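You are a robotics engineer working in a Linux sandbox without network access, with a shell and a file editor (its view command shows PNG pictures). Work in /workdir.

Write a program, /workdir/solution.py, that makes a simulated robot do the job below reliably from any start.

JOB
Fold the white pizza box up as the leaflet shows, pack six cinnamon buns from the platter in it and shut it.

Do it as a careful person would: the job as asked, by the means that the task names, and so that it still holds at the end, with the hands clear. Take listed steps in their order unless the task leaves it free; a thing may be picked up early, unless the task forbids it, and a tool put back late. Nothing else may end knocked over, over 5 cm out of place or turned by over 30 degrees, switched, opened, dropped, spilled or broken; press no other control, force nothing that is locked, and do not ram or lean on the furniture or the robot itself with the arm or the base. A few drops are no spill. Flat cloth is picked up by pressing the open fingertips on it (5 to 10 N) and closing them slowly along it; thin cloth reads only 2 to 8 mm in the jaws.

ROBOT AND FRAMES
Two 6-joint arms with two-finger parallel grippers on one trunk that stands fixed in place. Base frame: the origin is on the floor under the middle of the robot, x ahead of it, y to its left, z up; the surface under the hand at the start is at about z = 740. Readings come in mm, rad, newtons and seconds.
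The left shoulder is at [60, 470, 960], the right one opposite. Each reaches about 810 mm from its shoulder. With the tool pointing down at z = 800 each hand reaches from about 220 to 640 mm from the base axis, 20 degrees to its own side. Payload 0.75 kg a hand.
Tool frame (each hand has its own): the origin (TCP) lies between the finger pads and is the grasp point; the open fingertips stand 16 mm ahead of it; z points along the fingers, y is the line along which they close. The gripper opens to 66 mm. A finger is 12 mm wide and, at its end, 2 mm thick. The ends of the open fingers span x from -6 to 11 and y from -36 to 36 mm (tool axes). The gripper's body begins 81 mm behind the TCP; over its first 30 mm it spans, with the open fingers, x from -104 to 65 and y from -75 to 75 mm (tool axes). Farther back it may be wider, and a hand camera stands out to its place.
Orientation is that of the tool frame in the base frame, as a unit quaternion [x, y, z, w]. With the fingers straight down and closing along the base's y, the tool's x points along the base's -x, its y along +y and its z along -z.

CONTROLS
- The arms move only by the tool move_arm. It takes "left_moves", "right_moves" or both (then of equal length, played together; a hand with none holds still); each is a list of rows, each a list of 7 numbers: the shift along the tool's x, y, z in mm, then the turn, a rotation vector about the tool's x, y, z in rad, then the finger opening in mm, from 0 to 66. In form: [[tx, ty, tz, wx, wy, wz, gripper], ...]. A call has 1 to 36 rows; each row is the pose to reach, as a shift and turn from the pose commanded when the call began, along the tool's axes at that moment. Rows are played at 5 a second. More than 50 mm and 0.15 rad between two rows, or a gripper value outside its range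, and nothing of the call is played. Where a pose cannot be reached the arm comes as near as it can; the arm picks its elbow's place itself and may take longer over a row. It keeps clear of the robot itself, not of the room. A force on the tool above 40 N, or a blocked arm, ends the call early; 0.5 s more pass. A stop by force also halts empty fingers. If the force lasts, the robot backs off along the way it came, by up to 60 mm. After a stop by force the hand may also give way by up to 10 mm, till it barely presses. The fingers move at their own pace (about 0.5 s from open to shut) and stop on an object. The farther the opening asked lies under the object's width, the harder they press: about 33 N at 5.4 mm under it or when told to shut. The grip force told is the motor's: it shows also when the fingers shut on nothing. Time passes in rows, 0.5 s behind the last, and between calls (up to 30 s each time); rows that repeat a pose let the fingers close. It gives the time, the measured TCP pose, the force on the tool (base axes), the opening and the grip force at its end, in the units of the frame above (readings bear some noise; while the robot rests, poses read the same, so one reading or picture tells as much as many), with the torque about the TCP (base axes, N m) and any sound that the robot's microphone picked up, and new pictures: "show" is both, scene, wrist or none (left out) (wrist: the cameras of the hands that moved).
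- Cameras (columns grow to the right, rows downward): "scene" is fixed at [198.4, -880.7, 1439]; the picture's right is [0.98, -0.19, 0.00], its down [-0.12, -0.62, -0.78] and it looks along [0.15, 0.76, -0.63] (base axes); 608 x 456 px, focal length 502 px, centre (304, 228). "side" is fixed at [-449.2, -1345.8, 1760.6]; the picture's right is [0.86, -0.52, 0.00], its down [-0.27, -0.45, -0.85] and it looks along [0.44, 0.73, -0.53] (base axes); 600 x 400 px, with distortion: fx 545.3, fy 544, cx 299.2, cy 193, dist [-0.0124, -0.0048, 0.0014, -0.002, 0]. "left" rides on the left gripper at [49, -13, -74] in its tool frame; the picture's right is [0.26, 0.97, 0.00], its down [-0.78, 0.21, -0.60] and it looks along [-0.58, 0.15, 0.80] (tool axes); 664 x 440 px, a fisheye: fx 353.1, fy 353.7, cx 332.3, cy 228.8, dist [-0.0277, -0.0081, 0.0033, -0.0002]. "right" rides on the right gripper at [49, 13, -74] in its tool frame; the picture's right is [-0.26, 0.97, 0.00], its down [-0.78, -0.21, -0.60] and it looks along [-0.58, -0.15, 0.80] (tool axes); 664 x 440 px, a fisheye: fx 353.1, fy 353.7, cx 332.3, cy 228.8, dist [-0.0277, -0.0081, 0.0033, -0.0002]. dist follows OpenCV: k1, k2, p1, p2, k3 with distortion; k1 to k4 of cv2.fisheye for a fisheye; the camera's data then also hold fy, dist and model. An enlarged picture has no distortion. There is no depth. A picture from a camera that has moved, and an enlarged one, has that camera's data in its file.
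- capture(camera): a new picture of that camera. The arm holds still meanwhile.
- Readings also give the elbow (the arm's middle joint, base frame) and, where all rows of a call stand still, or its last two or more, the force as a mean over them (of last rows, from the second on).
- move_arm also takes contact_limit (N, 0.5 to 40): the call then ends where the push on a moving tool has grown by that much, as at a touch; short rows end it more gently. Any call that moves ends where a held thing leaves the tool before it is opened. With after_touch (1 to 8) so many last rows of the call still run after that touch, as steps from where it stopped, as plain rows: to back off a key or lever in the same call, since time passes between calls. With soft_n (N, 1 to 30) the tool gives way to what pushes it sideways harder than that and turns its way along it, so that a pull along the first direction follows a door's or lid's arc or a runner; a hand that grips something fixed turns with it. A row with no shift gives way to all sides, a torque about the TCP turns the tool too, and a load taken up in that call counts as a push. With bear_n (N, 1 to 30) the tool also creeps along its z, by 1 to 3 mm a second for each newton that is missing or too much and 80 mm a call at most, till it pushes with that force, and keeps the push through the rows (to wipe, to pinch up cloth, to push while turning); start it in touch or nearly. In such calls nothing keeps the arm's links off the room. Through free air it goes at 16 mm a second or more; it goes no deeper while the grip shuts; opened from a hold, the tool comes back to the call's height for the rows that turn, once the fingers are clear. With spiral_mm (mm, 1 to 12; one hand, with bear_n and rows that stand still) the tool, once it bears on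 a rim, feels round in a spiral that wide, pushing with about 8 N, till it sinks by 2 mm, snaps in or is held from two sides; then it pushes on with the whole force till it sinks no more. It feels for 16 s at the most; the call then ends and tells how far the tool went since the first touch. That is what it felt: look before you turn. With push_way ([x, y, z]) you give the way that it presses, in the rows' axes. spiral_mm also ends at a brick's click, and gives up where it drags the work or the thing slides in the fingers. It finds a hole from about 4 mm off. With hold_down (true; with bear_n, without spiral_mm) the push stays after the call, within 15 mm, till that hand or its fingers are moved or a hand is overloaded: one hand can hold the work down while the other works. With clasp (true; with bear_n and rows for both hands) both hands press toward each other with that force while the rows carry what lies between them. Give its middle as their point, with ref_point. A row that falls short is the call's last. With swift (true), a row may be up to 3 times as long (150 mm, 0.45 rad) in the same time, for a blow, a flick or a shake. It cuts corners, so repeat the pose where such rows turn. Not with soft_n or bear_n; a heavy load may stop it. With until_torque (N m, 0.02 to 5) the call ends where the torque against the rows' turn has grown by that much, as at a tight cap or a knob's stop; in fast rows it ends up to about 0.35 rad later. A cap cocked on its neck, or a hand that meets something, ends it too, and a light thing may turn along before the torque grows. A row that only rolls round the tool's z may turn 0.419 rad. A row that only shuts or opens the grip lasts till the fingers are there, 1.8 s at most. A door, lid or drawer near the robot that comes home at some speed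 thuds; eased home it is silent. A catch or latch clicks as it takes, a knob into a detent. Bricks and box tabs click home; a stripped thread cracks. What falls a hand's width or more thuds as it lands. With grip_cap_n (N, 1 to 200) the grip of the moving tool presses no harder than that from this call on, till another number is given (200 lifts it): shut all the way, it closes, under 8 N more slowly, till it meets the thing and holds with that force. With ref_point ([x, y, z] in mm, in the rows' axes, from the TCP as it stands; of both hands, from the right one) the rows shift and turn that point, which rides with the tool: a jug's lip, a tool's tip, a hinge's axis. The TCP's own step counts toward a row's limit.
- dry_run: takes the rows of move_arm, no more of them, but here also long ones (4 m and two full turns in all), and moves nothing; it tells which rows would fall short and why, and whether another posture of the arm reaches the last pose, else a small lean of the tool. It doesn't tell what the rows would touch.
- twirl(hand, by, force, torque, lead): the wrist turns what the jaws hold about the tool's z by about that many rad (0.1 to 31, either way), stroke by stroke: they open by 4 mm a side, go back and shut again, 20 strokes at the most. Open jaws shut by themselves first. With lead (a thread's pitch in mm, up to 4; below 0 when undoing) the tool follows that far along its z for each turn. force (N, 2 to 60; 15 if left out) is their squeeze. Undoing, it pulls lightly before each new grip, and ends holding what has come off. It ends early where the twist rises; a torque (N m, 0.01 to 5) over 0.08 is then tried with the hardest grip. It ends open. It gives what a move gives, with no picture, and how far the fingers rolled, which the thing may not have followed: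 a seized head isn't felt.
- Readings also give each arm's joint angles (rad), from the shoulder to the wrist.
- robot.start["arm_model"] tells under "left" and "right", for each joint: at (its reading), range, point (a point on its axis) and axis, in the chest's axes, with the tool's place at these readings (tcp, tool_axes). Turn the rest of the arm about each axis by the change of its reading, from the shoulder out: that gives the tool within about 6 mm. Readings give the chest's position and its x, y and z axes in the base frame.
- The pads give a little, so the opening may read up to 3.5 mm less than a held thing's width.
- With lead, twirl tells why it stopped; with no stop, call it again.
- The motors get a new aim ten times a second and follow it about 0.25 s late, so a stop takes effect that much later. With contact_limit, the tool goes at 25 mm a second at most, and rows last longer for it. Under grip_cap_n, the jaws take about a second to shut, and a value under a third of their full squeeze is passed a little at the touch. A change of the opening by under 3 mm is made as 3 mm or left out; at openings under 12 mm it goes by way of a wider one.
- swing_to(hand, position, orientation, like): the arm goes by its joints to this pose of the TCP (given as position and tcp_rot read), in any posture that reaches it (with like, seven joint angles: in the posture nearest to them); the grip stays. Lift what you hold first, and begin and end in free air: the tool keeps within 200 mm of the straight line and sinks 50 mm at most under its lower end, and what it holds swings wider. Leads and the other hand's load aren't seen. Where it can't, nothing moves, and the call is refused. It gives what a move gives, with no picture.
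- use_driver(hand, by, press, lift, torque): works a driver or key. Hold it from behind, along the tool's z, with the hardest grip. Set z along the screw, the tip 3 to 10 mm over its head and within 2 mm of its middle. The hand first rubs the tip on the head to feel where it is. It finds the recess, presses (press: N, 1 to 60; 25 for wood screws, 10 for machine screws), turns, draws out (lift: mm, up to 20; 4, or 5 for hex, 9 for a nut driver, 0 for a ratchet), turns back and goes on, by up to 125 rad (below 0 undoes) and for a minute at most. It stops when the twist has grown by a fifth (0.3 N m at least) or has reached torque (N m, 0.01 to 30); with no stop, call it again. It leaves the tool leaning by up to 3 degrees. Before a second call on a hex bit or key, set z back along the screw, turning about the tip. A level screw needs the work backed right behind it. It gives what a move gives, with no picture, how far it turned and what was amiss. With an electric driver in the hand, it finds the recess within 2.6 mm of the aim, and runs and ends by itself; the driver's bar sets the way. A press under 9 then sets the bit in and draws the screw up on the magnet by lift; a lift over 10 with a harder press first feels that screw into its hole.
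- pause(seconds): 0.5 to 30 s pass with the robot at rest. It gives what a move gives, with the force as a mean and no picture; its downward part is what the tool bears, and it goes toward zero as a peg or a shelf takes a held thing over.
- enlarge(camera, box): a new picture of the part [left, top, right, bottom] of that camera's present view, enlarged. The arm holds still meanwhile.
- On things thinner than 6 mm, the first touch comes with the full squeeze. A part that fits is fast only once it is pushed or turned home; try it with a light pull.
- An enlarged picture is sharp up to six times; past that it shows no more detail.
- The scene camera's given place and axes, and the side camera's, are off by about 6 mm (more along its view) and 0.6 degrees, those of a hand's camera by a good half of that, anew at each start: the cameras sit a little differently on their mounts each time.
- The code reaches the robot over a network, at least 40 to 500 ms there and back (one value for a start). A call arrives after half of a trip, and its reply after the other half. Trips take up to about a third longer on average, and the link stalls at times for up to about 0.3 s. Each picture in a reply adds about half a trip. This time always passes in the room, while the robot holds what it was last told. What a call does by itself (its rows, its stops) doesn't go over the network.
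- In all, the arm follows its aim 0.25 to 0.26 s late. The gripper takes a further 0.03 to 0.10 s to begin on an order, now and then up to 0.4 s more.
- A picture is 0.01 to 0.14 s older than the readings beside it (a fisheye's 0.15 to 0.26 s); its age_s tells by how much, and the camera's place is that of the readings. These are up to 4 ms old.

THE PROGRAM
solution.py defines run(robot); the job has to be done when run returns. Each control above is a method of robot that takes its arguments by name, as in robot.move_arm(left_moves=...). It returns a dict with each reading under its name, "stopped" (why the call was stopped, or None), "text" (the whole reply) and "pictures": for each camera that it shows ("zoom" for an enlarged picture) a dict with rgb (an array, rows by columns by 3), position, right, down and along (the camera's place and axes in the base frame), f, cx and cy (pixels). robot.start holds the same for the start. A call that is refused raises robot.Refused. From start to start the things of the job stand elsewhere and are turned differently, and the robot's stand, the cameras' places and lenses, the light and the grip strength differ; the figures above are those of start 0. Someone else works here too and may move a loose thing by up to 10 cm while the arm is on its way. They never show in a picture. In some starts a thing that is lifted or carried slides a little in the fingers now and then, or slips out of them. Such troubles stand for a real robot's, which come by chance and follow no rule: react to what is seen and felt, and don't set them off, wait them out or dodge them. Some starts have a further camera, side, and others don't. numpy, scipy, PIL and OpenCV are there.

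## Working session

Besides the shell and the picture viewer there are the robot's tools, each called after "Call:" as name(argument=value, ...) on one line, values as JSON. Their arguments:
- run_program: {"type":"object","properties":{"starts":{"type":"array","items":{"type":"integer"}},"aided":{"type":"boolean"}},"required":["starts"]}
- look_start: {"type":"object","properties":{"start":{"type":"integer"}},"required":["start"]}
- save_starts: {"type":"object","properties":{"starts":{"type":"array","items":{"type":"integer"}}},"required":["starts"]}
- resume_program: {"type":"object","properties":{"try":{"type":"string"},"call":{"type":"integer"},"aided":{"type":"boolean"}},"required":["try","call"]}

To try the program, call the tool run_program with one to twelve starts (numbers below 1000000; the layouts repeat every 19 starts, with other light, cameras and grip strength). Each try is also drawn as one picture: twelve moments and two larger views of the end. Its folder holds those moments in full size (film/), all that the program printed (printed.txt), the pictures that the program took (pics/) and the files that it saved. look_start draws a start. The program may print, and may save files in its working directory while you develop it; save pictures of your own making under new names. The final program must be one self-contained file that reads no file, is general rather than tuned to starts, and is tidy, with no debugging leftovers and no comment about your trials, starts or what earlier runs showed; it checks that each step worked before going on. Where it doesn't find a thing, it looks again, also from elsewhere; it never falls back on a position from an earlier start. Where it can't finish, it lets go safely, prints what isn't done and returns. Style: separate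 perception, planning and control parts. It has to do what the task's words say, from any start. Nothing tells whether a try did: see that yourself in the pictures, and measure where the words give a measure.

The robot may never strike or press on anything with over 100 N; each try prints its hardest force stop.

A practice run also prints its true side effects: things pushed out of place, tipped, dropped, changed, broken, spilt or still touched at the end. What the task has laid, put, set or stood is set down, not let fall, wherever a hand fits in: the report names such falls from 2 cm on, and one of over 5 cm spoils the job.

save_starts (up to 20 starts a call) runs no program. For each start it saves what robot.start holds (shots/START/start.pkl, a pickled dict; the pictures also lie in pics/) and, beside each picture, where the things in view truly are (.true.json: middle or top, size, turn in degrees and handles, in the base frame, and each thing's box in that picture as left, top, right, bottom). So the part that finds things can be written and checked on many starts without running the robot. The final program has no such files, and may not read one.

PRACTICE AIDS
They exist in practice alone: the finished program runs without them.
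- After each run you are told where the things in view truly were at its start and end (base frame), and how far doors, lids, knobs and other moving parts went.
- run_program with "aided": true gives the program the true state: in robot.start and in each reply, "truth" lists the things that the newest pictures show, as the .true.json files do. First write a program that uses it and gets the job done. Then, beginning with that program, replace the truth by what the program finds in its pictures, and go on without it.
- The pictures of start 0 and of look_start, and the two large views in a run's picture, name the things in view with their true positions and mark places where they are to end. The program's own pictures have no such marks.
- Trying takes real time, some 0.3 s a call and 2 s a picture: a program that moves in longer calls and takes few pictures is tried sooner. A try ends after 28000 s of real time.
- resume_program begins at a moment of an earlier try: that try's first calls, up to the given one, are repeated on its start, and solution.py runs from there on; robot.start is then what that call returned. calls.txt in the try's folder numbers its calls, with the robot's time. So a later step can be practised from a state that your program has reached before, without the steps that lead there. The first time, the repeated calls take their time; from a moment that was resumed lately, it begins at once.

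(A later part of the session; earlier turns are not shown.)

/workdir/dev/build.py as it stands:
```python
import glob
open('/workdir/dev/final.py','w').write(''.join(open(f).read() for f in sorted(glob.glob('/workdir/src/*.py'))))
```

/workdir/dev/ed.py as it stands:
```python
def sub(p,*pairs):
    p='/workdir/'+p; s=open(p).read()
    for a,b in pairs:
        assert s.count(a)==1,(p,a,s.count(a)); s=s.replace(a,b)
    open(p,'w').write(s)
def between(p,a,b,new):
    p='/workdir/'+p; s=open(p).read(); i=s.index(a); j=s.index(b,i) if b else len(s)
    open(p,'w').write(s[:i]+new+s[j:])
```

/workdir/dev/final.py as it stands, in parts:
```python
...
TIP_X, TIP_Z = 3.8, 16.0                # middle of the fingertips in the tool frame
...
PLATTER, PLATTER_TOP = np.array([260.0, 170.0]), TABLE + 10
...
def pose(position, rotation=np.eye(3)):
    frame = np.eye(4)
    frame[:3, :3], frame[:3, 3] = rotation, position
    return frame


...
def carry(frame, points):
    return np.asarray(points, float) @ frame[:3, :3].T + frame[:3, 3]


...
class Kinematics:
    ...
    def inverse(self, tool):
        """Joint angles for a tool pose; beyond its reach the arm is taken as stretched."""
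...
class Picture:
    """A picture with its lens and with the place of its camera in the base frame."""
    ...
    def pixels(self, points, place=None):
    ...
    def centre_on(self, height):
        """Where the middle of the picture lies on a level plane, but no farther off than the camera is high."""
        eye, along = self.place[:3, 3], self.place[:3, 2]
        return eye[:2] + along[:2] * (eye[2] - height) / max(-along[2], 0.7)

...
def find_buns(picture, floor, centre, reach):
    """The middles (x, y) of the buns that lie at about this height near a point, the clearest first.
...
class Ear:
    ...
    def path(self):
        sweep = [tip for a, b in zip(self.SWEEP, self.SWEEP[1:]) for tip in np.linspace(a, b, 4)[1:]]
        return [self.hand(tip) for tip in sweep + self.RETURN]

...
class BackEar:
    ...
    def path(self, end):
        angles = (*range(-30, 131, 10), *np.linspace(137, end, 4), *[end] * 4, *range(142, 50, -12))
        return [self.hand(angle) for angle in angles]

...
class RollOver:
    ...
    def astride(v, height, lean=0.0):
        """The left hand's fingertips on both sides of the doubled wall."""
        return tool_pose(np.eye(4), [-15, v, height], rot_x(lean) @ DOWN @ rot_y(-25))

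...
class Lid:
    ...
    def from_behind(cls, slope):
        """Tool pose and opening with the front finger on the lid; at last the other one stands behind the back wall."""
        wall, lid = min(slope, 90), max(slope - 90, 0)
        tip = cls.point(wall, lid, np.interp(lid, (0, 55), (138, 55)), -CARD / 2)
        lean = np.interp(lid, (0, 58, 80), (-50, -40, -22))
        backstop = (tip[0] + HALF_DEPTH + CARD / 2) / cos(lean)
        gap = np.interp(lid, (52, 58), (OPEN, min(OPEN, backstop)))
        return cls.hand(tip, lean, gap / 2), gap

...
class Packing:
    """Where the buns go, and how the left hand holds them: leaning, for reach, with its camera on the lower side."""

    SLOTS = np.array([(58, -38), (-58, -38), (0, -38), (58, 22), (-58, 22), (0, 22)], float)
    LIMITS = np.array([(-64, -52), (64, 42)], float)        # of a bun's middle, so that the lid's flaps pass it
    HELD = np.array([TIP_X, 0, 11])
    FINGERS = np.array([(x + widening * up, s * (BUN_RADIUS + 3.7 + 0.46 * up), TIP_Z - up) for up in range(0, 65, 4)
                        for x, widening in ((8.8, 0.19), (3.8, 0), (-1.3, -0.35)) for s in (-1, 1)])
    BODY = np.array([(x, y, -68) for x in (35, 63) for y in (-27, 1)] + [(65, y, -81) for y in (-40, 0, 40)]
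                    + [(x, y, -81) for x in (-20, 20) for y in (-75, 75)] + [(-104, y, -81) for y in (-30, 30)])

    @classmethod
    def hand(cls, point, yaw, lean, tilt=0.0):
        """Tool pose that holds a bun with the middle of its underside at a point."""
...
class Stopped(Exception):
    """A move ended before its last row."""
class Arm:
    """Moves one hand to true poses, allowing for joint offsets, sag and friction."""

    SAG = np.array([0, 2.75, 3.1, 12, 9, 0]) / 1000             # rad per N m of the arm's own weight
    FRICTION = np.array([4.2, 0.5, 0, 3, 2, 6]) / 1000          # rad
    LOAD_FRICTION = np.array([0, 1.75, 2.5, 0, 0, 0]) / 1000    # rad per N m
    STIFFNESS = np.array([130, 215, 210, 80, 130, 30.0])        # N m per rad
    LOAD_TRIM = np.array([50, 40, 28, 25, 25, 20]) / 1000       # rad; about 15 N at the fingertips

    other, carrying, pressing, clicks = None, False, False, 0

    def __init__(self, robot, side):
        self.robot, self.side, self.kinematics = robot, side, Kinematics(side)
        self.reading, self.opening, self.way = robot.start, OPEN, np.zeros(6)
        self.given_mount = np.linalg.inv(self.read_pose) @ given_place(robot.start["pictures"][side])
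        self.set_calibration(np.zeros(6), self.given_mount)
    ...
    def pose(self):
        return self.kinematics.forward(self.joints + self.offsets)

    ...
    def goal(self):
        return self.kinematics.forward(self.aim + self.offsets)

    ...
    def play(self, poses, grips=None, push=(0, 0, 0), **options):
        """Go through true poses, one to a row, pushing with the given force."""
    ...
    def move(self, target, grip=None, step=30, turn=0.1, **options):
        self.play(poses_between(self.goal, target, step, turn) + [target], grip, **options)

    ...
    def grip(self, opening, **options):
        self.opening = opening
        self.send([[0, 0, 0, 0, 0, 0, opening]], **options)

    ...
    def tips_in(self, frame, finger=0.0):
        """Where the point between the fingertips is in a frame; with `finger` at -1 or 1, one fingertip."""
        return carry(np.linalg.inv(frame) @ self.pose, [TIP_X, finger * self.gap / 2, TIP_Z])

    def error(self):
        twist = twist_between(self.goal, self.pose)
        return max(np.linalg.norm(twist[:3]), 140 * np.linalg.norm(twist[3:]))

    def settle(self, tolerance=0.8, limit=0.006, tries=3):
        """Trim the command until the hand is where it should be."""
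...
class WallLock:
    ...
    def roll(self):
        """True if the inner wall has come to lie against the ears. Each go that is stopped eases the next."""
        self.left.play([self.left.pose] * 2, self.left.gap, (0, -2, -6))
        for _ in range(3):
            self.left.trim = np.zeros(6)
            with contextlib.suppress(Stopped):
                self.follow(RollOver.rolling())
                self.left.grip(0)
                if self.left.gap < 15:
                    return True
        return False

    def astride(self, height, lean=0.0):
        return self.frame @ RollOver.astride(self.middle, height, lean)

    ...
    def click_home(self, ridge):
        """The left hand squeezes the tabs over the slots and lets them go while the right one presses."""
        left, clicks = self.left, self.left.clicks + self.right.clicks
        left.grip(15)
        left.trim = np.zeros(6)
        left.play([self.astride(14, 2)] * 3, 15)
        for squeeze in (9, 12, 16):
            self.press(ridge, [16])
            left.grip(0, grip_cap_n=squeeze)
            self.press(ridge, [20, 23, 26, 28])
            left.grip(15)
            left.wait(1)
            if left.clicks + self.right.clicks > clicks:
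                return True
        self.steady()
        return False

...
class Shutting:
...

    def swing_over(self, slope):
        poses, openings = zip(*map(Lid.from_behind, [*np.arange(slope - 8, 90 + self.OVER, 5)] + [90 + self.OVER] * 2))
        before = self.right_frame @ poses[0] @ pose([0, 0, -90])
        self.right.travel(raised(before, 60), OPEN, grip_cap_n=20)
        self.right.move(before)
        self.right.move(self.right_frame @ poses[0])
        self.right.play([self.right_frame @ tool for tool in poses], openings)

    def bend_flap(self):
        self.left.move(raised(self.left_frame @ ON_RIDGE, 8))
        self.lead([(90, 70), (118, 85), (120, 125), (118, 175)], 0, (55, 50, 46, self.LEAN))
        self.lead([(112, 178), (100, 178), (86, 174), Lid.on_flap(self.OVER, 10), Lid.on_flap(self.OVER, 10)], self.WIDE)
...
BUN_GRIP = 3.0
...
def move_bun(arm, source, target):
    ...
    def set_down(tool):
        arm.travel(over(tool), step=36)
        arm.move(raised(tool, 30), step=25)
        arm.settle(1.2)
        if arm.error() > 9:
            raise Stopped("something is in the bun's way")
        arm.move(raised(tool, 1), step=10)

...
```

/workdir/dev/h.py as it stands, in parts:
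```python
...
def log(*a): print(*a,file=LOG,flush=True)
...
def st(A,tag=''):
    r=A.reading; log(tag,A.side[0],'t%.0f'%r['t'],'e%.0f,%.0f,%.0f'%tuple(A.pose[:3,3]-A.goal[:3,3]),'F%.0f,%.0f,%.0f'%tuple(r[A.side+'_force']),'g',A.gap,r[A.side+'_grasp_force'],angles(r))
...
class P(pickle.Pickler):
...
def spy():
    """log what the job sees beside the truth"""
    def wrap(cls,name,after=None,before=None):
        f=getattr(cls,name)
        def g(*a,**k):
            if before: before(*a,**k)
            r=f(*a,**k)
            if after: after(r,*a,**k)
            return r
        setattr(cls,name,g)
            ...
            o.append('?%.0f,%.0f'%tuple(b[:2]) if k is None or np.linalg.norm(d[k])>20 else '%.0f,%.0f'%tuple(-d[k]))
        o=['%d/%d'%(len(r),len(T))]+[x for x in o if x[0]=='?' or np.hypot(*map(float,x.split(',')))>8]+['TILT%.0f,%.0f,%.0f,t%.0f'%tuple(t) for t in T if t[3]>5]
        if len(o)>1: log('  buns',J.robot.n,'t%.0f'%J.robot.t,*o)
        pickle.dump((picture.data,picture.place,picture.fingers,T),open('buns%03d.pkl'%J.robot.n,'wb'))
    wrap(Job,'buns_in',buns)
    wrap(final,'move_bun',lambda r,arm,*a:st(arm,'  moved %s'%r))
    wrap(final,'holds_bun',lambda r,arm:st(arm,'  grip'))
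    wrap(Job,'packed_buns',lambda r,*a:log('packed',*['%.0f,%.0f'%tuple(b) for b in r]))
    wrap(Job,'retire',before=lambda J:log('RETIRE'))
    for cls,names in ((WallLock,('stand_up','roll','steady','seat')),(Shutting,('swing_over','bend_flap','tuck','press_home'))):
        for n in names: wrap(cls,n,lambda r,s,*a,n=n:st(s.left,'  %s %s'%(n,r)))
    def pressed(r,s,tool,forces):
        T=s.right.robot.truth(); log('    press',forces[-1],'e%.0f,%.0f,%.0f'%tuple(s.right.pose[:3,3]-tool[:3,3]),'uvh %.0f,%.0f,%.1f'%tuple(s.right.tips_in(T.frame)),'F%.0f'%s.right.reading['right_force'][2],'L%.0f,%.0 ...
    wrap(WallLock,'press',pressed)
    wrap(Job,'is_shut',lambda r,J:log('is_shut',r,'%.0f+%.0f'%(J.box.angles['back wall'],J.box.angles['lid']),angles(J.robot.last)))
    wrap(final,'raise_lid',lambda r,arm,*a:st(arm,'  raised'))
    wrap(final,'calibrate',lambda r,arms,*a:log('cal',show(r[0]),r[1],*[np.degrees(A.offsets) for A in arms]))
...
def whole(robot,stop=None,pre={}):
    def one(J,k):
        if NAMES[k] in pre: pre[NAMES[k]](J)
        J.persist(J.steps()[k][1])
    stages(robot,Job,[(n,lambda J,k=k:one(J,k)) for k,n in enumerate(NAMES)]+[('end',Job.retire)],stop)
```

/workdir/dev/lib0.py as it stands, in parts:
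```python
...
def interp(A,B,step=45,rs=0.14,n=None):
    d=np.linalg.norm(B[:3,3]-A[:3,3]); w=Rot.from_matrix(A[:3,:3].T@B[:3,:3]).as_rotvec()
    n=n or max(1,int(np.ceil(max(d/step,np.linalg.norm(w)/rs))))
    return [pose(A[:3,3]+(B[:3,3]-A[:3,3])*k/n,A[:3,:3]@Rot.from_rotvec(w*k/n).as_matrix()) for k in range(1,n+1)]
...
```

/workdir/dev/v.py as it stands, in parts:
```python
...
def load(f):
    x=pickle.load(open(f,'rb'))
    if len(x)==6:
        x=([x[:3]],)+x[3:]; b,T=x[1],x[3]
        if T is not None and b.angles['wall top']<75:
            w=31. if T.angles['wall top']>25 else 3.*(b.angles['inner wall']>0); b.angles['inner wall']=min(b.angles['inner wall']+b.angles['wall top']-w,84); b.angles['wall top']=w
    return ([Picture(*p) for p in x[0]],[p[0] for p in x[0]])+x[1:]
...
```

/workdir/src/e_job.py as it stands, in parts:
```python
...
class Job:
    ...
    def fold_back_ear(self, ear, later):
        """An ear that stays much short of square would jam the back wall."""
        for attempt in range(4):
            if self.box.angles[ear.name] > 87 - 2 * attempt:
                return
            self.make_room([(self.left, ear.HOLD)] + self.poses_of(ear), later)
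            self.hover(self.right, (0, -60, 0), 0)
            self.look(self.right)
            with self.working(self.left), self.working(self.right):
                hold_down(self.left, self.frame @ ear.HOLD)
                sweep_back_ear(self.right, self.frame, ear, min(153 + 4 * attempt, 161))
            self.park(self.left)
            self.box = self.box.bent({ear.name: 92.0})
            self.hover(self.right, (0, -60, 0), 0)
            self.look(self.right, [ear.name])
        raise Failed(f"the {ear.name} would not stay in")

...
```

```bash
cd /workdir && dev/G 86_32 lid 20 170; dev/G 86_32 pack 6 170; dev/G 86_32 shut 50 190; echo ======; dev/G 86_22 clear 20 170; dev/G 86_22 pack 40 170;  dev/G 86_22 shut 40 170
```

```text
drag [-97.4  80.4]
slide left side [306. -96.] 0
  raised r t1520 e2,-2,2 F2,-0,-4 g 36.4 0.0 [306 -90 1] lf 41 
look 997 r t1529 [305 -87 1] d-3,-3,-1  bw 23/24
CKPT lid call 998 t1533 real 114 [305 -87 1] bw 24 lf 41 llw 90 rbe 84 rlw 93 
packed -59,29 -59,-38 54,24 -2,-31 58,-38
  buns 1148 t1739 3/6 -4,-9
  grip l t1748 e-2,-2,2 F0,0,-6 g 44.1 1.9 [305 -88 1] lf 41 
  moved None l t1756 e0,-2,1 F1,-1,3 g 54.1 0.1 [305 -88 1] lbe 88 
packed -60,30 -60,-38 -2,24 54,24 -3,-31 58,-38
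CKPT pack call 1165 t1762 real 315 [305 -88 1] rbe 84 
look 1168 l t1766 [305 -88 1] d-3,-1,-1  
look 1171 r t1771 [305 -88 1] d-2,-2,-1  
  swing_over None l t1778 e1,-0,-3 F4,-5,17 g 0.0 5.9 [305 -88 1] 
   pressed l t1797 e-0,3,-1 F-6,9,4 g 44.5 0.3 [305 -87 1] bw 84 l 67 lbe 89 lf 54 llw 90 rbe 89 
  bend_flap None l t1797 e-0,3,-1 F-6,9,4 g 44.5 0.3 [305 -87 1] bw 84 l 67 lbe 89 lf 54 llw 90 rbe 89 
  tuck False l t1808 e0,-1,1 F7,-9,-4 g 44.1 0.0 [307 -92 0] bw 86 l 66 lbe 89 lf 49 llw 90 rbe 89 
  buns 1196 t1820 6/6 -4,-7 -3,-8
is_shut False 45+40 [307 -86 0] l 45 lf 49 llw 90 rlw 92 
look 1203 l t1832 [307 -86 0] d-3,-2,-1  
look 1206 r t1837 [307 -86 0] d-2,-4,-0  
  . 1213 r t1853 F5,3,-4 g 66.0 0.0 stopped in row 13 (right hand): the force on the tool passed its limit at 40 N (the readings are fro  [315 -82 2] l 58 lf 49 llw 90 
  buns 1220 t1865 6/6 -2,-9 -3,-9
is_shut False 45+40 [314 -80 2] l 45 lf 49 llw 90 rlw 91 
look 1227 l t1879 [314 -80 2] d-3,-2,-0  
look 1230 r t1886 [314 -80 2] d-2,-3,-0  
  . 1237 r t1901 F2,1,-1 g 66.0 0.1 stopped in row 12 (right hand): the force on the tool passed its limit at 40 N (the readings are fro  [322 -76 6] l 58 lf 49 rlw 91 
  buns 1244 t1914 6/6 -3,-9 -3,-9
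   LOST 1248
is_shut False 45+40 [321 -73 6] l 45 lf 49 llw 90 rlw 91 
look 1251 l t1928 [321 -73 6] d-3,-2,-1 l 41/45
look 1254 r t1935 [321 -73 6] d-2,-3,-0 
  . 1261 r t1951 F-1,-0,-1 g 66.0 0.0 stopped in row 14 (right hand): the force on the tool passed its limit at 45 N (the readings are fro  [330 -67 10] l 58 lf 49 llw 90 
  buns 1268 t1964 6/6 -2,-9 -3,-10
is_shut False 45+40 [328 -65 10] l 45 lf 49 llw 90 rlw 91 
    J.persist(J.steps()[k][1])
final.Failed: the lid would not stay shut
   zoom [328 -65 10] l 45 lf 49 llw 90 rlw 91 
======
  buns 45 t90 4/6 4,8
  grip l t118 e2,1,2 F0,-1,-6 g 43.4 2.3 [350 -173 742 -12]
  moved None l t127 e1,-1,0 F2,0,3 g 54.2 0.1 [350 -173 742 -12]
  buns 70 t138 3/6 5,7
CKPT clear call 75 t148 real 93 [350 -173 742 -12]
packed
  grip l t1764 e-1,1,-1 F0,0,-6 g 0.0 10.8 [314 -95 4] lf 53 
  moved None l t1766 e-2,-1,0 F-0,-1,-4 g 53.9 0.0 [314 -95 4] lf 53 
packed
  buns 890 t1801 6/6 8,1
  grip l t1813 e-1,0,-0 F-0,2,-7 g 39.9 5.0 [314 -95 4] lf 53 
  moved None l t1826 e2,-0,-0 F-1,1,1 g 53.9 0.0 [314 -95 4] bw 25 lbe 87 rbe 85 
  buns 907 t1832 5/6 4,7
packed 55,-38
  grip l t1853 e1,-1,1 F2,-1,-5 g 43.8 2.5 [314 -95 4] lf 53 
  moved None l t1865 e2,-2,-0 F-3,8,2 g 53.9 0.0 [314 -95 4] bw 25 lbe 87 rbe 85 
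  buns 929 t1872 5/6 4,7
packed -54,-37 55,-38
  grip l t1893 e-0,-1,0 F0,1,-7 g 43.8 2.2 [314 -95 4] 
  moved None l t1904 e1,2,-6 F3,-6,1 g 53.9 0.1 [314 -95 4] bw 25 lbe 87 rbe 85 
  buns 951 t1910 6/6 5,7
packed -55,-37 56,-38 -1,-34
  grip l t1931 e-1,-2,2 F-1,1,-6 g 40.6 4.6 [314 -95 4] lf 53 
  moved None l t1943 e0,2,-3 F3,-8,-0 g 54.6 0.0 [314 -95 4] bw 25 lbe 87 
  buns 973 t1948 6/6 4,7
packed -55,-37 55,28 54,-38 -2,-34
  grip l t1970 e1,-0,1 F0,-0,-6 g 40.9 3.7 [314 -95 4] lf 53 
  moved None l t1982 e-1,2,-1 F-5,12,4 g 54.2 0.1 [314 -95 4] bw 25 rbe 85 
  buns 996 t1988 6/6 4,7
packed -58,26 -55,-38 56,26 55,-38 -2,-33
  grip l t2010 e-2,-0,-1 F2,1,-6 g 43.4 2.9 [314 -95 4] lf 53 
  moved None l t2021 e2,-0,1 F1,-1,3 g 54.2 0.1 [314 -95 4] lbe 87 
packed -58,26 -56,-37 2,24 56,-38 55,27 -1,-34
CKPT pack call 1020 t2029 real 400 [314 -95 4] lf 53 
look 1023 l t2034 [314 -95 4] d3,4,1 
look 1026 r t2040 [314 -95 4] d3,3,1 
  swing_over None l t2050 e1,1,-4 F-3,2,20 g 0.0 6.5 [314 -95 4] 
   pressed l t2073 e-0,0,-1 F-5,9,4 g 44.4 0.0 [313 -94 4] bw 90 l 56 lbe 90 lf 77 llw 88 rbe 90 
  bend_flap None l t2073 e-0,0,-1 F-5,9,4 g 44.4 0.0 [313 -94 4] bw 90 l 56 lbe 90 lf 77 llw 88 rbe 90 
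  tuck True l t2081 e1,-2,3 F-4,8,2 g 50.0 1.0 [313 -95 5] bw 87 l 81 lbe 89 lf 93 
  press_home None l t2089 e2,1,1 F1,1,-6 g 50.0 0.1 [313 -95 5] l 92 lf 87 llw 88 
is_shut True 86+88 [313 -95 5] bw 88 l 92 lf 87 
CKPT shut call 1054 t2106 real 136 [313 -95 5] bw 88 l 92 lf 87 
```

```bash
cd /workdir && for d in runs/084* runs/086*; do echo -n "${d:5} "; grep -E 'CKPT bears' $d/log.txt | grep -oE '[lr]be [0-9]+' | tr '\n' ' '; grep -E 'CKPT lid' $d/log.txt | grep -oE ' (bw|l|lf) [0-9]+' | tr -d '\n'; echo -n ' | '; grep -E '^  (bend_flap|tuck)' $d/log.txt | head -2 | grep -oE 'True|False| (bw|l|lf) [0-9]+' | tr -d '\n'; echo; done; ls runs/086_start22 | grep buns | tr '\n' ' '; grep -B1 -A3 'meet the other' runs/08*/log.txt | cut -c1-220; python3 - <<'E'
import pickle,glob,numpy as np
np.set_printoptions(suppress=True,precision=0,linewidth=200)
for f in sorted(glob.glob('/workdir/runs/086_start22/buns8*.pkl'))[:9]:
    d=pickle.load(open(f,'rb')); print(f[-7:-4],' '.join(str(t) for t in d[3]))
E
```

```text
084_start10  | 
084_start11 lbe 83 rbe 83  bw 26 lf 41 |  bw 91 l 54 lf 82True bw 90 l 78 lf 97
084_start13  | 
084_start14 lbe 83 rbe 82  bw 18 l 13 lf 52 |  bw 91 l 54 lf 84True bw 90 l 77 lf 97
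084_start15 lbe 82 rbe 83  bw 24 l 4 lf 43 |  bw 87 l 61 lf 68True bw 87 l 82 lf 92
084_start16 lbe 84 rbe 81  bw 8 l 21 lf 39 | 
084_start17 lbe 83 rbe 82  bw 18 l 13 lf 40 |  bw 89 l 61 lf 68True bw 87 l 83 lf 92
084_start4 lbe 83 rbe 84  bw 28 lf 45 |  bw 90 l 58 lf 71True bw 88 l 80 lf 94
084_start5 lbe 86 rbe 81  bw 4 l 23 lf 38 | 
084_start6 lbe 84 rbe 82  bw 26 lf 44 |  bw 89 l 61 lf 61True bw 87 l 82 lf 92
086_start19 lbe 89 rbe 88  bw 24 lf 44 |  bw 89 l 59 lf 77True bw 87 l 82 lf 92
086_start20 lbe 88 rbe 85  bw 24 lf 43 |  bw 90 l 58 lf 74True bw 87 l 82 lf 92
086_start21 lbe 86 rbe 89  bw 24 lf 41 |  bw 90 l 59 lf 71True bw 87 l 84 lf 92
086_start22 lbe 87 rbe 86  bw 25 lf 53 |  bw 90 l 56 lf 77True bw 87 l 81 lf 93
086_start24 lbe 87 rbe 86  bw 25 lf 45 |  bw 86 l 62 lf 70True bw 87 l 82 lf 92
086_start26 lbe 88 rbe 86  bw 24 lf 41 |  bw 88 l 62 lf 69True bw 87 l 82 lf 92
086_start27 lbe 86 rbe 84  bw 26 lf 44 |  bw 90 l 58 lf 72True bw 87 l 82 lf 92
086_start28 lbe 87 rbe 85  bw 24 lf 44 |  bw 88 l 60 lf 72True bw 87 l 83 lf 92
086_start29  | 
086_start31 lbe 87 rbe 85  bw 26 lf 43 |  bw 90 l 60 lf 71True bw 87 l 83 lf 92
086_start32 lbe 88 rbe 84  bw 24 lf 41 |  bw 84 l 67 lf 54False bw 86 l 66 lf 49
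086_start37 lbe 88 rbe 86  bw 25 lf 43 |  bw 91 l 54 lf 82True bw 90 l 79 lf 97
buns045.pkl buns050.pkl buns053.pkl buns070.pkl buns074.pkl buns1002.pkl buns1019.pkl buns1053.pkl buns858.pkl buns861.pkl buns864.pkl buns875.pkl buns878.pkl buns881.pkl buns884.pkl buns887.pkl buns890.pkl buns907.pkl buns910.pkl buns913.pkl buns929.pkl buns932.pkl buns935.pkl buns951.pkl buns954.pkl buns957.pkl buns973.pkl buns976.pkl buns979.pkl buns996.pkl buns999.pkl runs/084_start14/log.txt-  OOR 1047 right hand out of reach, approached as far as the arm can:row 1 (row 1: joint 5 at its end (1 is at the shoulder); short by 27.0 mm and 0.017 rad)
runs/084_start14/log.txt:  OOR 1049 left hand out of reach, approached as far as the arm can:row 3 (row 3: the arm would meet the other arm; short by 9.0 mm and 0.0 rad)
runs/084_start14/log.txt-look 1054 r t1780 [322 -89 1] d-0,3,1 z0.9 a-0.0,0.1 bw 19/18
runs/084_start14/log.txt-CKPT lid call 1055 t1787 real 111 [322 -89 741 1 t0] bw 18 l 13 lf 52 llw 92 rbe 82 rlw 94 wt 84
runs/084_start14/log.txt-== pack
858 [264. 186. 762.   0.] [273.  98. 762.   0.] [437. 193. 762.   0.] [443. 110. 762.   0.] [353. 188. 762.   0.] [358. 104. 762.   0.]
861 [264. 186. 762.   0.] [273.  98. 762.   0.] [437. 193. 762.   0.] [443. 110. 762.   0.] [353. 188. 762.   0.] [358. 104. 762.   0.]
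864 [264. 186. 762.   0.] [273.  98. 762.   0.] [437. 193. 762.   0.] [443. 110. 762.   0.] [353. 188. 762.   0.] [358. 104. 762.   0.]
875 [270. 165. 759.   3.] [273.  98. 762.   0.] [437. 193. 762.   0.] [443. 110. 762.   0.] [352. 188. 762.   0.] [358. 104. 762.   0.]
878 [270. 165. 759.   3.] [273.  98. 762.   0.] [437. 193. 762.   0.] [443. 110. 762.   0.] [352. 188. 762.   0.] [358. 104. 762.   0.]
881 [270. 165. 759.   3.] [273.  98. 762.   0.] [437. 193. 762.   0.] [443. 110. 762.   0.] [352. 188. 762.   0.] [358. 104. 762.   0.]
884 [270. 165. 759.   3.] [273.  98. 762.   0.] [437. 193. 762.   0.] [443. 110. 762.   0.] [352. 188. 762.   0.] [358. 104. 762.   0.]
887 [270. 165. 759.   3.] [273.  98. 762.   0.] [437. 193. 762.   0.] [443. 110. 762.   0.] [352. 188. 762.   0.] [358. 104. 762.   0.]
890 [270. 165. 759.   3.] [273.  98. 762.   0.] [437. 193. 762.   0.] [443. 110. 762.   0.] [352. 188. 762.   0.] [358. 104. 762.   0.]
```

```bash
cd /workdir && sed -n '858,876p' runs/086_start22/calls.txt | tr '\n' ';'; ls runs/086_start22/pics | grep -E '^0?8[5-9]' | tr '\n' ' '; python3 - <<'E'
import sys,pickle; sys.path.insert(0,'/workdir/dev')
from final import *
np.set_printoptions(suppress=True,precision=0,linewidth=200)
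ims=[]
for n in (861,864,875,887):
    data,place,fingers,T=pickle.load(open('/workdir/runs/086_start22/buns%03d.pkl'%n,'rb'))
    p=Picture(data,place,fingers); im=np.ascontiguousarray(data['rgb'][...,::-1])
    b=find_buns(p,PLATTER_TOP,p.centre_on(PLATTER_TOP),280); print(n,place[:3,3],*b)
    for q in p.pixels(np.c_[b,[774]*len(b)]): cv2.circle(im,tuple(map(int,q)),4,(0,255,0),-1)
    ims.append(im)
cv2.imwrite('/tmp/m.png',np.vstack([np.hstack(ims[:2]),np.hstack(ims[2:])]))
E
```

```text
858 1738.6 s capture;859 1740.7 s move_arm;860 1743.1 s move_arm;861 1743.5 s capture;862 1745.5 s move_arm;863 1748.9 s move_arm;864 1749.3 s capture;865 1751.8 s move_arm;866 1753.3 s move_arm;867 1754.7 s move_arm;868 1756.4 s move_arm;869 1762.6 s move_arm;870 1764.5 s move_arm;871 1765.9 s move_arm;872 1767.2 s move_arm;873 1768.5 s move_arm;874 1772.3 s move_arm;875 1772.7 s capture;876 1775.0 s move_arm;088_right.json 088_right.png 089_left.json 089_left.png 860_right.json 860_right.png 861_left.json 861_left.png 879_right.json 879_right.png 880_left.json 880_left.png 890_right.json 890_right.png 891_left.json 891_left.png 894_right.json 894_right.png 895_left.json 895_left.png 861 [ 253.  207. 1040.] [266. 189.] [354. 192.] [276. 102.] [361. 108.] [440. 198.] [448. 113.]
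864 [278. 307. 924.] [266. 188.] [356. 191.] [440. 199.]
875 [ 234.  -13. 1040.] [276. 102.] [361. 110.] [271. 167.] [353. 191.]
887 [ 253.  209. 1041.] [271. 168.] [276. 101.] [353. 192.] [360. 108.] [440. 198.] [448. 113.]
```

View /tmp/m.png

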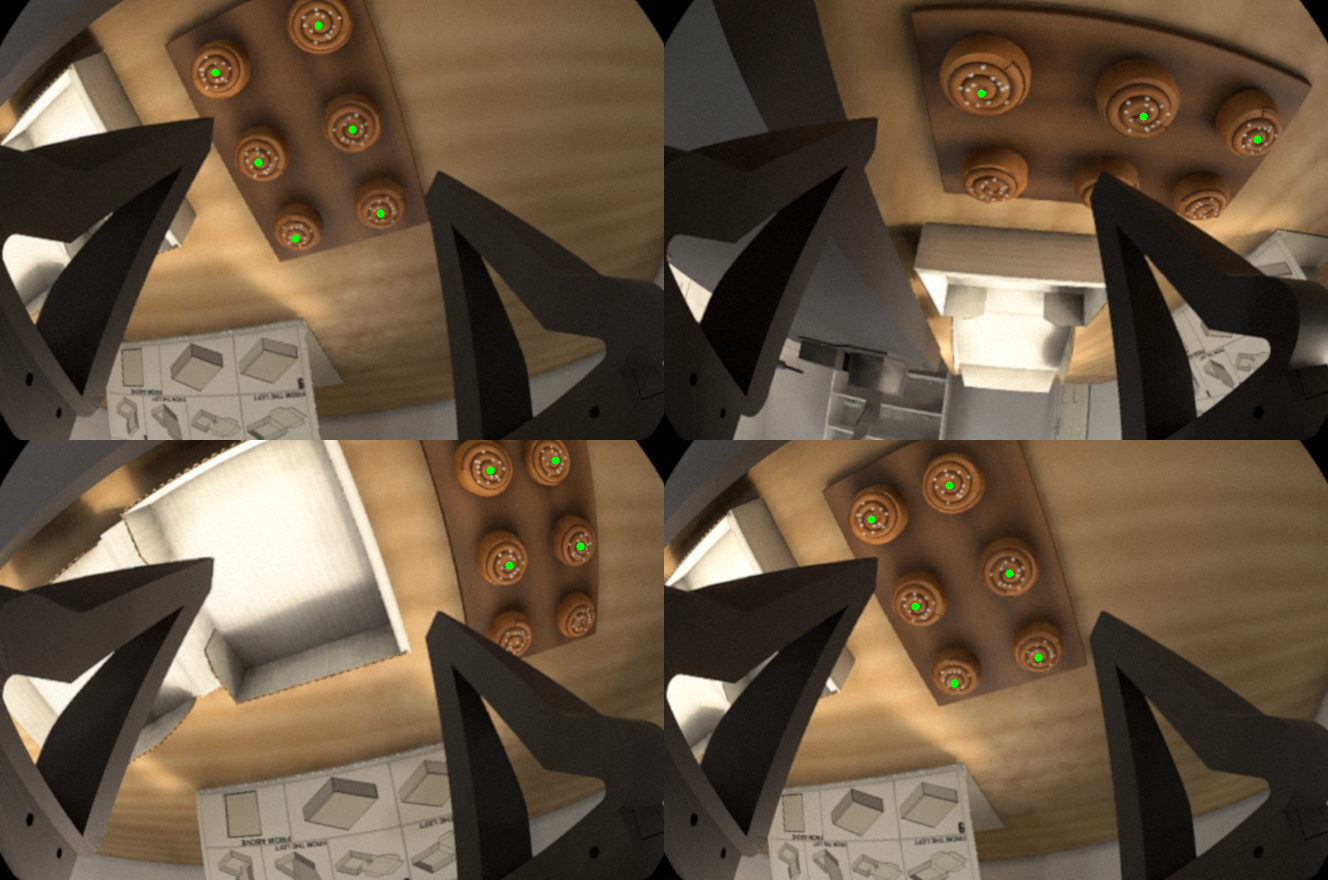

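```bash
cd /workdir && cp dev/final.py dev/final_086.py && python3 - <<'E'
import sys; sys.path.insert(0,'dev')
from ed import *
sub('src/d_control.py',
('''        left.grip(15)
        left.trim = np.zeros(6)
        left.play([self.astride(14, 2)] * 3, 15)
''','''        left.trim = np.zeros(6)
        left.play([self.astride(5)] * 3 + [self.astride(14, 2)] * 3, 15)
'''),
('''        self.right.play([self.right_frame @ tool for tool in poses], openings)
''','''        self.right.play([self.right_frame @ tool for tool in poses], openings)
        self.right.settle(1.5, Arm.FREE_TRIM, 2)
        self.right.play([self.right.goal] * 4, push=(0, 4, 0))
        self.right.play([pose([0, self.right.pose[1, 3] - self.right.goal[1, 3], 0]) @ self.right.goal] * 2)
'''),
('''    def swing_over(self, slope):
''','''    def swing_over(self, slope):
        """At the end the right hand feels its way forward until its rear finger has the back wall upright."""
'''),
("    LOAD_TRIM = np.array","    FREE_TRIM = 0.02                                            # rad\n    LOAD_TRIM = np.array"),
('''        arm.settle(1.2)
        if arm.error() > 9:
            raise Stopped("something is in the bun's way")
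''','''        if arm.error() > 16:
            raise Stopped("something is in the bun's way")
        arm.settle(1.2, Arm.FREE_TRIM)
'''),
('''    arm.settle(1.2)
    arm.move(source, step=15)
    arm.grip(0, grip_cap_n=BUN_GRIP)
''','''    arm.settle(1.2, Arm.FREE_TRIM, 5)
    arm.move(source, step=15)
    if arm.pose[2, 3] > source[2, 3] + 6:
        raise Stopped("the fingers are not down beside the bun")
    arm.settle(2, Arm.FREE_TRIM, 1)
    arm.grip(0, grip_cap_n=BUN_GRIP)
'''))
sub('src/c_planning.py',
("np.interp(lid, (0, 55), (138, 55))","np.interp(lid, (0, 45, 52, 58), (138, 50, 50, 55))"),
("HELD = np.array([TIP_X, 0, 11])","HELD = np.array([TIP_X, 0, 9])"))
sub('dev/h.py',
("    wrap(Job,'retire'","""    def gripping(s,o,**k):
        if k.get('grip_cap_n')==BUN_GRIP:
            T=np.reshape([t['centre'] for t in s.robot.last.get('truth') or [] if t['name']=='cinnamon bun'],(-1,3)); c=carry(s.pose,Packing.HELD)
            st(s,'  at bun '+('d%.0f,%.0f,%.0f'%tuple(c-T[np.linalg.norm(T-c,axis=1).argmin()]) if len(T) else ''))
    wrap(Arm,'grip',before=gripping)
    wrap(Shutting,'bend_flap',before=lambda s:st(s.right,'  backstop uvh %.0f,%.0f,%.0f'%tuple(s.right.tips_in(s.right_frame,-1))))
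    def probe(s,ridge):
        t=s.left.robot.dry_run(left_moves=[[0,0,0,0,0,0,15]])['text']
        log('    probe',np.round(s.left.kinematics.inverse(s.left.command)*100).tolist(),'ok' if 'every row is in reach' in t else t[:200])
    wrap(WallLock,'click_home',before=probe); wrap(WallLock,'seat',before=probe)
    wrap(Job,'retire'"""))
E
python3 dev/build.py; cat > solution.py <<'E'
def run(robot):
    print(robot.dry_run(left_moves=[[0,0,0,0,0,0,15]])['text'])
E
```

```text
(no output)
```

Call:
run_program(starts=[0], aided=true)

```text
start 0: the program ran to its end; ended at 0 s after 1 calls; force stops 0; side effects: none; picture: runs/087_start0/film.png
truly, at the start (base frame, mm): white pizza box middle [330.0, -150.0, 741.0], turned -173.0 degrees; cinnamon bun middle [463.0, 104.0, 762.0], turned 67.0 degrees; white pizza box inside top [330.0, -152.0, 743.0], turned -173.0 degrees; cinnamon bun middle [293.0, 98.0, 762.0], turned 159.0 degrees; cinnamon bun middle [290.0, 182.0, 762.0], turned 92.0 degrees; cinnamon bun middle [378.0, 101.0, 762.0], turned -67.0 degrees; cinnamon bun middle [375.0, 185.0, 762.0], turned -134.0 degrees; cinnamon bun middle [460.0, 187.0, 762.0], turned 0.0 degrees; platter middle [377.0, 143.0, 745.0], turned -88.0 degrees; white pizza box front wall middle [316.0, -38.0, 741.0], turned to -0.0 degrees (shut 90.0, open 0.0); white pizza box wall top middle [313.0, -8.0, 741.0], turned to -0.0 degrees (shut 90.0, open 0.0); white pizza box inner wall middle [309.0, 21.0, 741.0], turned to -0.0 degrees (shut 90.0, open 0.0); white pizza box right front ear middle [189.0, -54.0, 741.0], turned to -0.0 degrees (shut 90.0, open 0.0); white pizza box right side middle [203.0, -166.0, 741.0], turned to 0.0 degrees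 (shut 90.0, open 0.0); white pizza box left front ear middle [443.0, -23.0, 741.0], turned to -0.0 degrees (shut 90.0, open 0.0); white pizza box left side middle [457.0, -135.0, 741.0], turned to 0.0 degrees (shut 90.0, open 0.0)
truly, at the end (base frame, mm): white pizza box middle [330.0, -150.0, 741.0], turned -173.0 degrees; cinnamon bun middle [463.0, 104.0, 762.0], turned 67.0 degrees; white pizza box inside top [330.0, -152.0, 743.0], turned -173.0 degrees; cinnamon bun middle [293.0, 98.0, 762.0], turned 159.0 degrees; cinnamon bun middle [290.0, 182.0, 762.0], turned 92.0 degrees; cinnamon bun middle [378.0, 101.0, 762.0], turned -67.0 degrees; cinnamon bun middle [375.0, 185.0, 762.0], turned -134.0 degrees; cinnamon bun middle [460.0, 187.0, 762.0], turned 0.0 degrees; platter middle [377.0, 143.0, 745.0], turned -88.0 degrees; white pizza box front wall middle [316.0, -38.0, 741.0], turned to -0.0 degrees (shut 90.0, open 0.0); white pizza box wall top middle [313.0, -8.0, 741.0], turned to -0.0 degrees (shut 90.0, open 0.0); white pizza box inner wall middle [309.0, 21.0, 741.0], turned to -0.0 degrees (shut 90.0, open 0.0); white pizza box right front ear middle [189.0, -54.0, 741.0], turned to -0.0 degrees (shut 90.0, open 0.0); white pizza box right side middle [203.0, -166.0, 741.0], turned to 0.0 degrees (shut 90.0, open 0.0); white pizza box left front ear middle [443.0, -23.0, 741.0], turned to -0.0 degrees (shut 90.0, open 0.0); white pizza box left side middle [457.0, -135.0, 741.0], turned to 0.0 degrees (shut 90.0, open 0.0)
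truly, parts that move: white pizza box front wall turns from 90 (shut) to 0 (open) degrees: -0 at the start, -0 to -0 on the way, -0 at the end; white pizza box wall top turns from 90 (shut) to 0 (open) degrees: -0 at the start, -0 to -0 on the way, -0 at the end; white pizza box inner wall turns from 90 (shut) to 0 (open) degrees: -0 at the start, -0 to -0 on the way, -0 at the end; white pizza box right front ear turns from 90 (shut) to 0 (open) degrees: -0 at the start, -0 to -0 on the way, -0 at the end; white pizza box right side turns from 90 (shut) to 0 (open) degrees: 0 at the start, 0 to 0 on the way, 0 at the end; white pizza box left front ear turns from 90 (shut) to 0 (open) degrees: -0 at the start, -0 to -0 on the way, -0 at the end; white pizza box left side turns from 90 (shut) to 0 (open) degrees: 0 at the start, 0 to 0 on the way, 0 at the end
every row is in reach
```

```bash
cd /workdir && python3 - <<'E'
import sys; sys.path.insert(0,'dev')
from ed import *
sub('src/e_job.py',("min(153 + 4 * attempt, 161)","162 if attempt else 157"))
E
python3 dev/build.py; cat > solution.py <<'E'
import sys; sys.path.insert(0,'/workdir/dev')
from h import *
spy()
def run(robot): whole(robot)
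E
python3 dev/t_pack.py 2>&1 | tail -5 | cut -c1-200
```

```text
Traceback (most recent call last):
  File "/workdir/dev/t_pack.py", line 15, in <module>
    if len(buns)<6: buns=np.vstack([buns,Packing.free_spot(pl,buns[:,:2])])
                                                              ~~~~^^^^^^
IndexError: too many indices for array: array is 1-dimensional, but 2 were indexed
```

Call:
run_program(starts=[48,51,41,42,44,49,52,53,54,55,45,43], aided=true)

```text
start 48: the program ran to its end; ended at 1949 s after 1116 calls; force stops 6, the hardest at 52 N; side effects: none; picture: runs/088_start48/film.png
truly, at the start (base frame, mm): white pizza box middle [454.0, -242.0, 741.0], turned -172.0 degrees; cinnamon bun middle [320.0, 58.0, 762.0], turned 157.0 degrees; white pizza box inside top [454.0, -244.0, 743.0], turned -172.0 degrees; cinnamon bun middle [320.0, 142.0, 762.0], turned 90.0 degrees; cinnamon bun middle [490.0, 142.0, 762.0], turned -2.0 degrees; cinnamon bun middle [405.0, 142.0, 762.0], turned -136.0 degrees; cinnamon bun middle [490.0, 58.0, 762.0], turned 65.0 degrees; cinnamon bun middle [405.0, 58.0, 762.0], turned -69.0 degrees; platter middle [405.0, 100.0, 745.0], turned -90.0 degrees; white pizza box right front ear middle [311.0, -148.0, 741.0], turned to -0.0 degrees (shut 90.0, open 0.0); white pizza box right side middle [327.0, -260.0, 741.0], turned to 0.0 degrees (shut 90.0, open 0.0); white pizza box front wall middle [438.0, -130.0, 741.0], turned to -0.0 degrees (shut 90.0, open 0.0); white pizza box inner wall middle [429.0, -71.0, 741.0], turned to -0.0 degrees (shut 90.0, open 0.0); white pizza box wall top middle [433.0, -100.0, 741.0], turned to -0.0 degrees (shut 90.0, open 0.0); white pizza box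 right back ear middle [343.0, -371.0, 741.0], turned to 0.0 degrees (shut 90.0, open 0.0); white pizza box back wall middle [470.0, -354.0, 741.0], turned to -0.0 degrees (shut 90.0, open 0.0)
truly, at the end (base frame, mm): white pizza box middle [322.0, -87.0, 741.0], turned -179.0 degrees; cinnamon bun middle [380.0, -126.0, 755.0], turned 137.0 degrees; white pizza box inside top [322.0, -89.0, 743.0], turned -179.0 degrees; cinnamon bun middle [264.0, -125.0, 755.0], turned 178.0 degrees; cinnamon bun middle [322.0, -129.0, 755.0], turned -160.0 degrees; cinnamon bun middle [378.0, -61.0, 755.0], turned -64.0 degrees; cinnamon bun middle [261.0, -63.0, 755.0], turned -84.0 degrees; platter middle [405.0, 100.0, 745.0], turned -90.0 degrees; white pizza box wall top middle [321.0, -4.0, 795.0], turned to 82.4 degrees (shut 90.0, open 0.0); white pizza box front wall middle [321.0, 0.0, 768.0], turned to 89.5 degrees (shut 90.0, open 0.0); white pizza box lid flap middle [321.0, -11.0, 772.0], turned to 89.8 degrees (shut 90.0, open 0.0); white pizza box inner wall middle [321.0, -7.0, 769.0], turned to 96.7 degrees (shut 90.0, open 0.0); white pizza box left front ear middle [394.0, -3.0, 768.0], turned to 89.6 degrees (shut 90.0, open 0.0); white pizza box right front ear middle [249.0, -5.0, 768.0], turned to 89.6 degrees (shut 90.0, open 0.0); white pizza box lid middle [322.0, -92.0, 794.0], turned to 90.3 degrees (shut 90.0, open 0.0); white pizza box left lid wing middle [420.0, -87.0, 774.0], turned to 88.3 degrees (shut 90.0, open 0.0)
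truly, parts that move: white pizza box right front ear turns from 90 (shut) to 0 (open) degrees: -0 at the start, -10.2 to 99.2 on the way, 89.6 at the end; white pizza box right side turns from 90 (shut) to 0 (open) degrees: 0 at the start, 0 to 138.3 on the way, 88.9 at the end; white pizza box front wall turns from 90 (shut) to 0 (open) degrees: -0 at the start, -0.1 to 92.5 on the way, 89.5 at the end; white pizza box inner wall turns from 90 (shut) to 0 (open) degrees: -0 at the start, -0 to 150.9 on the way, 96.7 at the end; white pizza box wall top turns from 90 (shut) to 0 (open) degrees: -0 at the start, -0.7 to 83.6 on the way, 82.4 at the end; white pizza box right back ear turns from 90 (shut) to 0 (open) degrees: 0 at the start, -10.2 to 90.2 on the way, 89.6 at the end; white pizza box back wall turns from 90 (shut) to 0 (open) degrees: -0 at the start, -0.5 to 90.5 on the way, 89.8 at the end; white pizza box left side turns from 90 (shut) to 0 (open) degrees: 0 at the start, 0 to 140.3 on the way, 88.9 at the end

start 51: the program ran to its end; ended at 2113 s after 1192 calls; force stops 2, the hardest at 53 N; side effects: none; picture: runs/088_start51/film.png
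truly, at the start (base frame, mm): white pizza box middle [374.0, -222.0, 741.0], turned -180.0 degrees; cinnamon bun middle [458.0, 181.0, 762.0], turned -6.0 degrees; white pizza box inside top [374.0, -223.0, 743.0], turned -180.0 degrees; cinnamon bun middle [288.0, 195.0, 762.0], turned 86.0 degrees; cinnamon bun middle [366.0, 104.0, 762.0], turned -73.0 degrees; cinnamon bun middle [451.0, 98.0, 762.0], turned 61.0 degrees; cinnamon bun middle [282.0, 111.0, 762.0], turned 153.0 degrees; cinnamon bun middle [373.0, 188.0, 762.0], turned -140.0 degrees; platter middle [370.0, 146.0, 745.0], turned -94.0 degrees; white pizza box front wall middle [374.0, -108.0, 741.0], turned to -0.0 degrees (shut 90.0, open 0.0); white pizza box wall top middle [374.0, -78.0, 741.0], turned to -0.0 degrees (shut 90.0, open 0.0); white pizza box right front ear middle [246.0, -109.0, 741.0], turned to -0.0 degrees (shut 90.0, open 0.0); white pizza box inner wall middle [374.0, -49.0, 741.0], turned to -0.0 degrees (shut 90.0, open 0.0); white pizza box right side middle [246.0, -222.0, 741.0], turned to 0.0 degrees (shut 90.0, open 0.0); white pizza box left front ear middle [502.0, -109.0, 741.0], turned to -0.0 degrees (shut 90.0, open 0.0); white pizza box left side middle [503.0, -222.0, 741.0], turned to 0.0 degrees (shut 90.0, open 0.0)
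truly, at the end (base frame, mm): white pizza box middle [326.0, -94.0, 741.0], turned -169.0 degrees; cinnamon bun middle [390.0, -126.0, 755.0], turned 138.0 degrees; white pizza box inside top [326.0, -96.0, 743.0], turned -169.0 degrees; cinnamon bun middle [273.0, -143.0, 755.0], turned 134.0 degrees; cinnamon bun middle [330.0, -134.0, 755.0], turned -105.0 degrees; cinnamon bun middle [377.0, -59.0, 755.0], turned -45.0 degrees; cinnamon bun middle [262.0, -82.0, 755.0], turned -47.0 degrees; cinnamon bun middle [317.0, -68.0, 755.0], turned 70.0 degrees; platter middle [370.0, 146.0, 745.0], turned -94.0 degrees; white pizza box wall top middle [310.0, -12.0, 795.0], turned to 82.9 degrees (shut 90.0, open 0.0); white pizza box left front ear middle [381.0, 1.0, 768.0], turned to 89.6 degrees (shut 90.0, open 0.0); white pizza box front wall middle [309.0, -9.0, 768.0], turned to 89.5 degrees (shut 90.0, open 0.0); white pizza box inner wall middle [311.0, -16.0, 769.0], turned to 96.3 degrees (shut 90.0, open 0.0); white pizza box lid flap middle [311.0, -20.0, 772.0], turned to 87.4 degrees (shut 90.0, open 0.0); white pizza box right front ear middle [239.0, -26.0, 768.0], turned to 89.6 degrees (shut 90.0, open 0.0); white pizza box lid middle [327.0, -101.0, 795.0], turned to 92.3 degrees (shut 90.0, open 0.0)
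truly, parts that move: white pizza box front wall turns from 90 (shut) to 0 (open) degrees: -0 at the start, -0.1 to 92.4 on the way, 89.5 at the end; white pizza box wall top turns from 90 (shut) to 0 (open) degrees: -0 at the start, -0.9 to 84.2 on the way, 82.9 at the end; white pizza box right front ear turns from 90 (shut) to 0 (open) degrees: -0 at the start, -15.3 to 99 on the way, 89.6 at the end; white pizza box inner wall turns from 90 (shut) to 0 (open) degrees: -0 at the start, -0 to 153.5 on the way, 96.3 at the end; white pizza box right side turns from 90 (shut) to 0 (open) degrees: 0 at the start, 0 to 141 on the way, 89 at the end; white pizza box left front ear turns from 90 (shut) to 0 (open) degrees: -0 at the start, -10.7 to 100.3 on the way, 89.6 at the end; white pizza box left side turns from 90 (shut) to 0 (open) degrees: 0 at the start, 0 to 139.3 on the way, 89 at the end; white pizza box back wall turns from 90 (shut) to 0 (open) degrees: -0 at the start, -0.1 to 90.5 on the way, 87.6 at the end

start 41: the program ran to its end; ended at 1771 s after 1076 calls; force stops 4, the hardest at 48 N; side effects: bun broken; picture: runs/088_start41/film.png
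truly, at the start (base frame, mm): white pizza box middle [350.0, -173.0, 741.0], turned 168.0 degrees; cinnamon bun middle [358.0, 104.0, 762.0], turned -65.0 degrees; white pizza box inside top [350.0, -174.0, 743.0], turned 168.0 degrees; cinnamon bun middle [273.0, 98.0, 762.0], turned 161.0 degrees; cinnamon bun middle [437.0, 194.0, 762.0], turned 2.0 degrees; cinnamon bun middle [367.0, -80.0, 755.0], turned -19.0 degrees; cinnamon bun middle [443.0, 110.0, 762.0], turned 69.0 degrees; cinnamon bun middle [353.0, 188.0, 762.0], turned -132.0 degrees; white pizza box left side middle [475.0, -200.0, 741.0], turned to 0.0 degrees (shut 90.0, open 0.0); white pizza box front wall middle [374.0, -62.0, 741.0], turned to -0.0 degrees (shut 90.0, open 0.0); white pizza box back wall middle [326.0, -283.0, 741.0], turned to -0.0 degrees (shut 90.0, open 0.0); white pizza box wall top middle [380.0, -33.0, 741.0], turned to 0.0 degrees (shut 90.0, open 0.0); white pizza box left front ear middle [499.0, -90.0, 741.0], turned to 0.0 degrees (shut 90.0, open 0.0); white pizza box right side middle [225.0, -146.0, 741.0], turned to 0.0 degrees (shut 90.0, open 0.0); white pizza box left back ear middle [451.0, -310.0, 741.0], turned to 0.0 degrees (shut 90.0, open 0.0); white pizza box inner wall middle [387.0, -4.0, 741.0], turned to -0.0 degrees (shut 90.0, open 0.0)
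truly, at the end (base frame, mm): white pizza box middle [315.0, -85.0, 741.0], turned -176.0 degrees; cinnamon bun middle [377.0, -121.0, 751.0], turned 27.0 degrees; white pizza box inside top [315.0, -87.0, 743.0], turned -176.0 degrees; cinnamon bun middle [261.0, -128.0, 755.0], turned -159.0 degrees; cinnamon bun middle [312.0, -120.0, 755.0], turned -147.0 degrees; cinnamon bun middle [364.0, -54.0, 755.0], turned -25.0 degrees; cinnamon bun middle [256.0, -64.0, 755.0], turned -46.0 degrees; platter middle [355.0, 146.0, 745.0], turned -86.0 degrees; white pizza box wall top middle [309.0, -2.0, 795.0], turned to 86.3 degrees (shut 90.0, open 0.0); white pizza box front wall middle [309.0, 1.0, 768.0], turned to 89.5 degrees (shut 90.0, open 0.0); white pizza box left front ear middle [381.0, 3.0, 768.0], turned to 89.6 degrees (shut 90.0, open 0.0); white pizza box lid flap middle [310.0, -10.0, 773.0], turned to 87.7 degrees (shut 90.0, open 0.0); white pizza box inner wall middle [309.0, -6.0, 769.0], turned to 92.9 degrees (shut 90.0, open 0.0); white pizza box lid middle [315.0, -92.0, 795.0], turned to 92.0 degrees (shut 90.0, open 0.0); white pizza box left lid wing middle [412.0, -82.0, 774.0], turned to 90.7 degrees (shut 90.0, open 0.0); white pizza box left side middle [416.0, -78.0, 768.0], turned to 89.2 degrees (shut 90.0, open 0.0)
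truly, parts that move: white pizza box left side turns from 90 (shut) to 0 (open) degrees: 0 at the start, 0 to 144.9 on the way, 89.2 at the end; white pizza box front wall turns from 90 (shut) to 0 (open) degrees: -0 at the start, -0.1 to 93.3 on the way, 89.5 at the end; white pizza box back wall turns from 90 (shut) to 0 (open) degrees: -0 at the start, -0.9 to 90.5 on the way, 87.6 at the end; white pizza box wall top turns from 90 (shut) to 0 (open) degrees: 0 at the start, -0.2 to 87.8 on the way, 86.3 at the end; white pizza box left front ear turns from 90 (shut) to 0 (open) degrees: 0 at the start, -26 to 105.1 on the way, 89.6 at the end; white pizza box right side turns from 90 (shut) to 0 (open) degrees: 0 at the start, 0 to 140.5 on the way, 89.2 at the end; white pizza box left back ear turns from 90 (shut) to 0 (open) degrees: 0 at the start, -26.2 to 90.1 on the way, 89.4 at the end; white pizza box inner wall turns from 90 (shut) to 0 (open) degrees: -0 at the start, -0 to 153.9 on the way, 92.9 at the end

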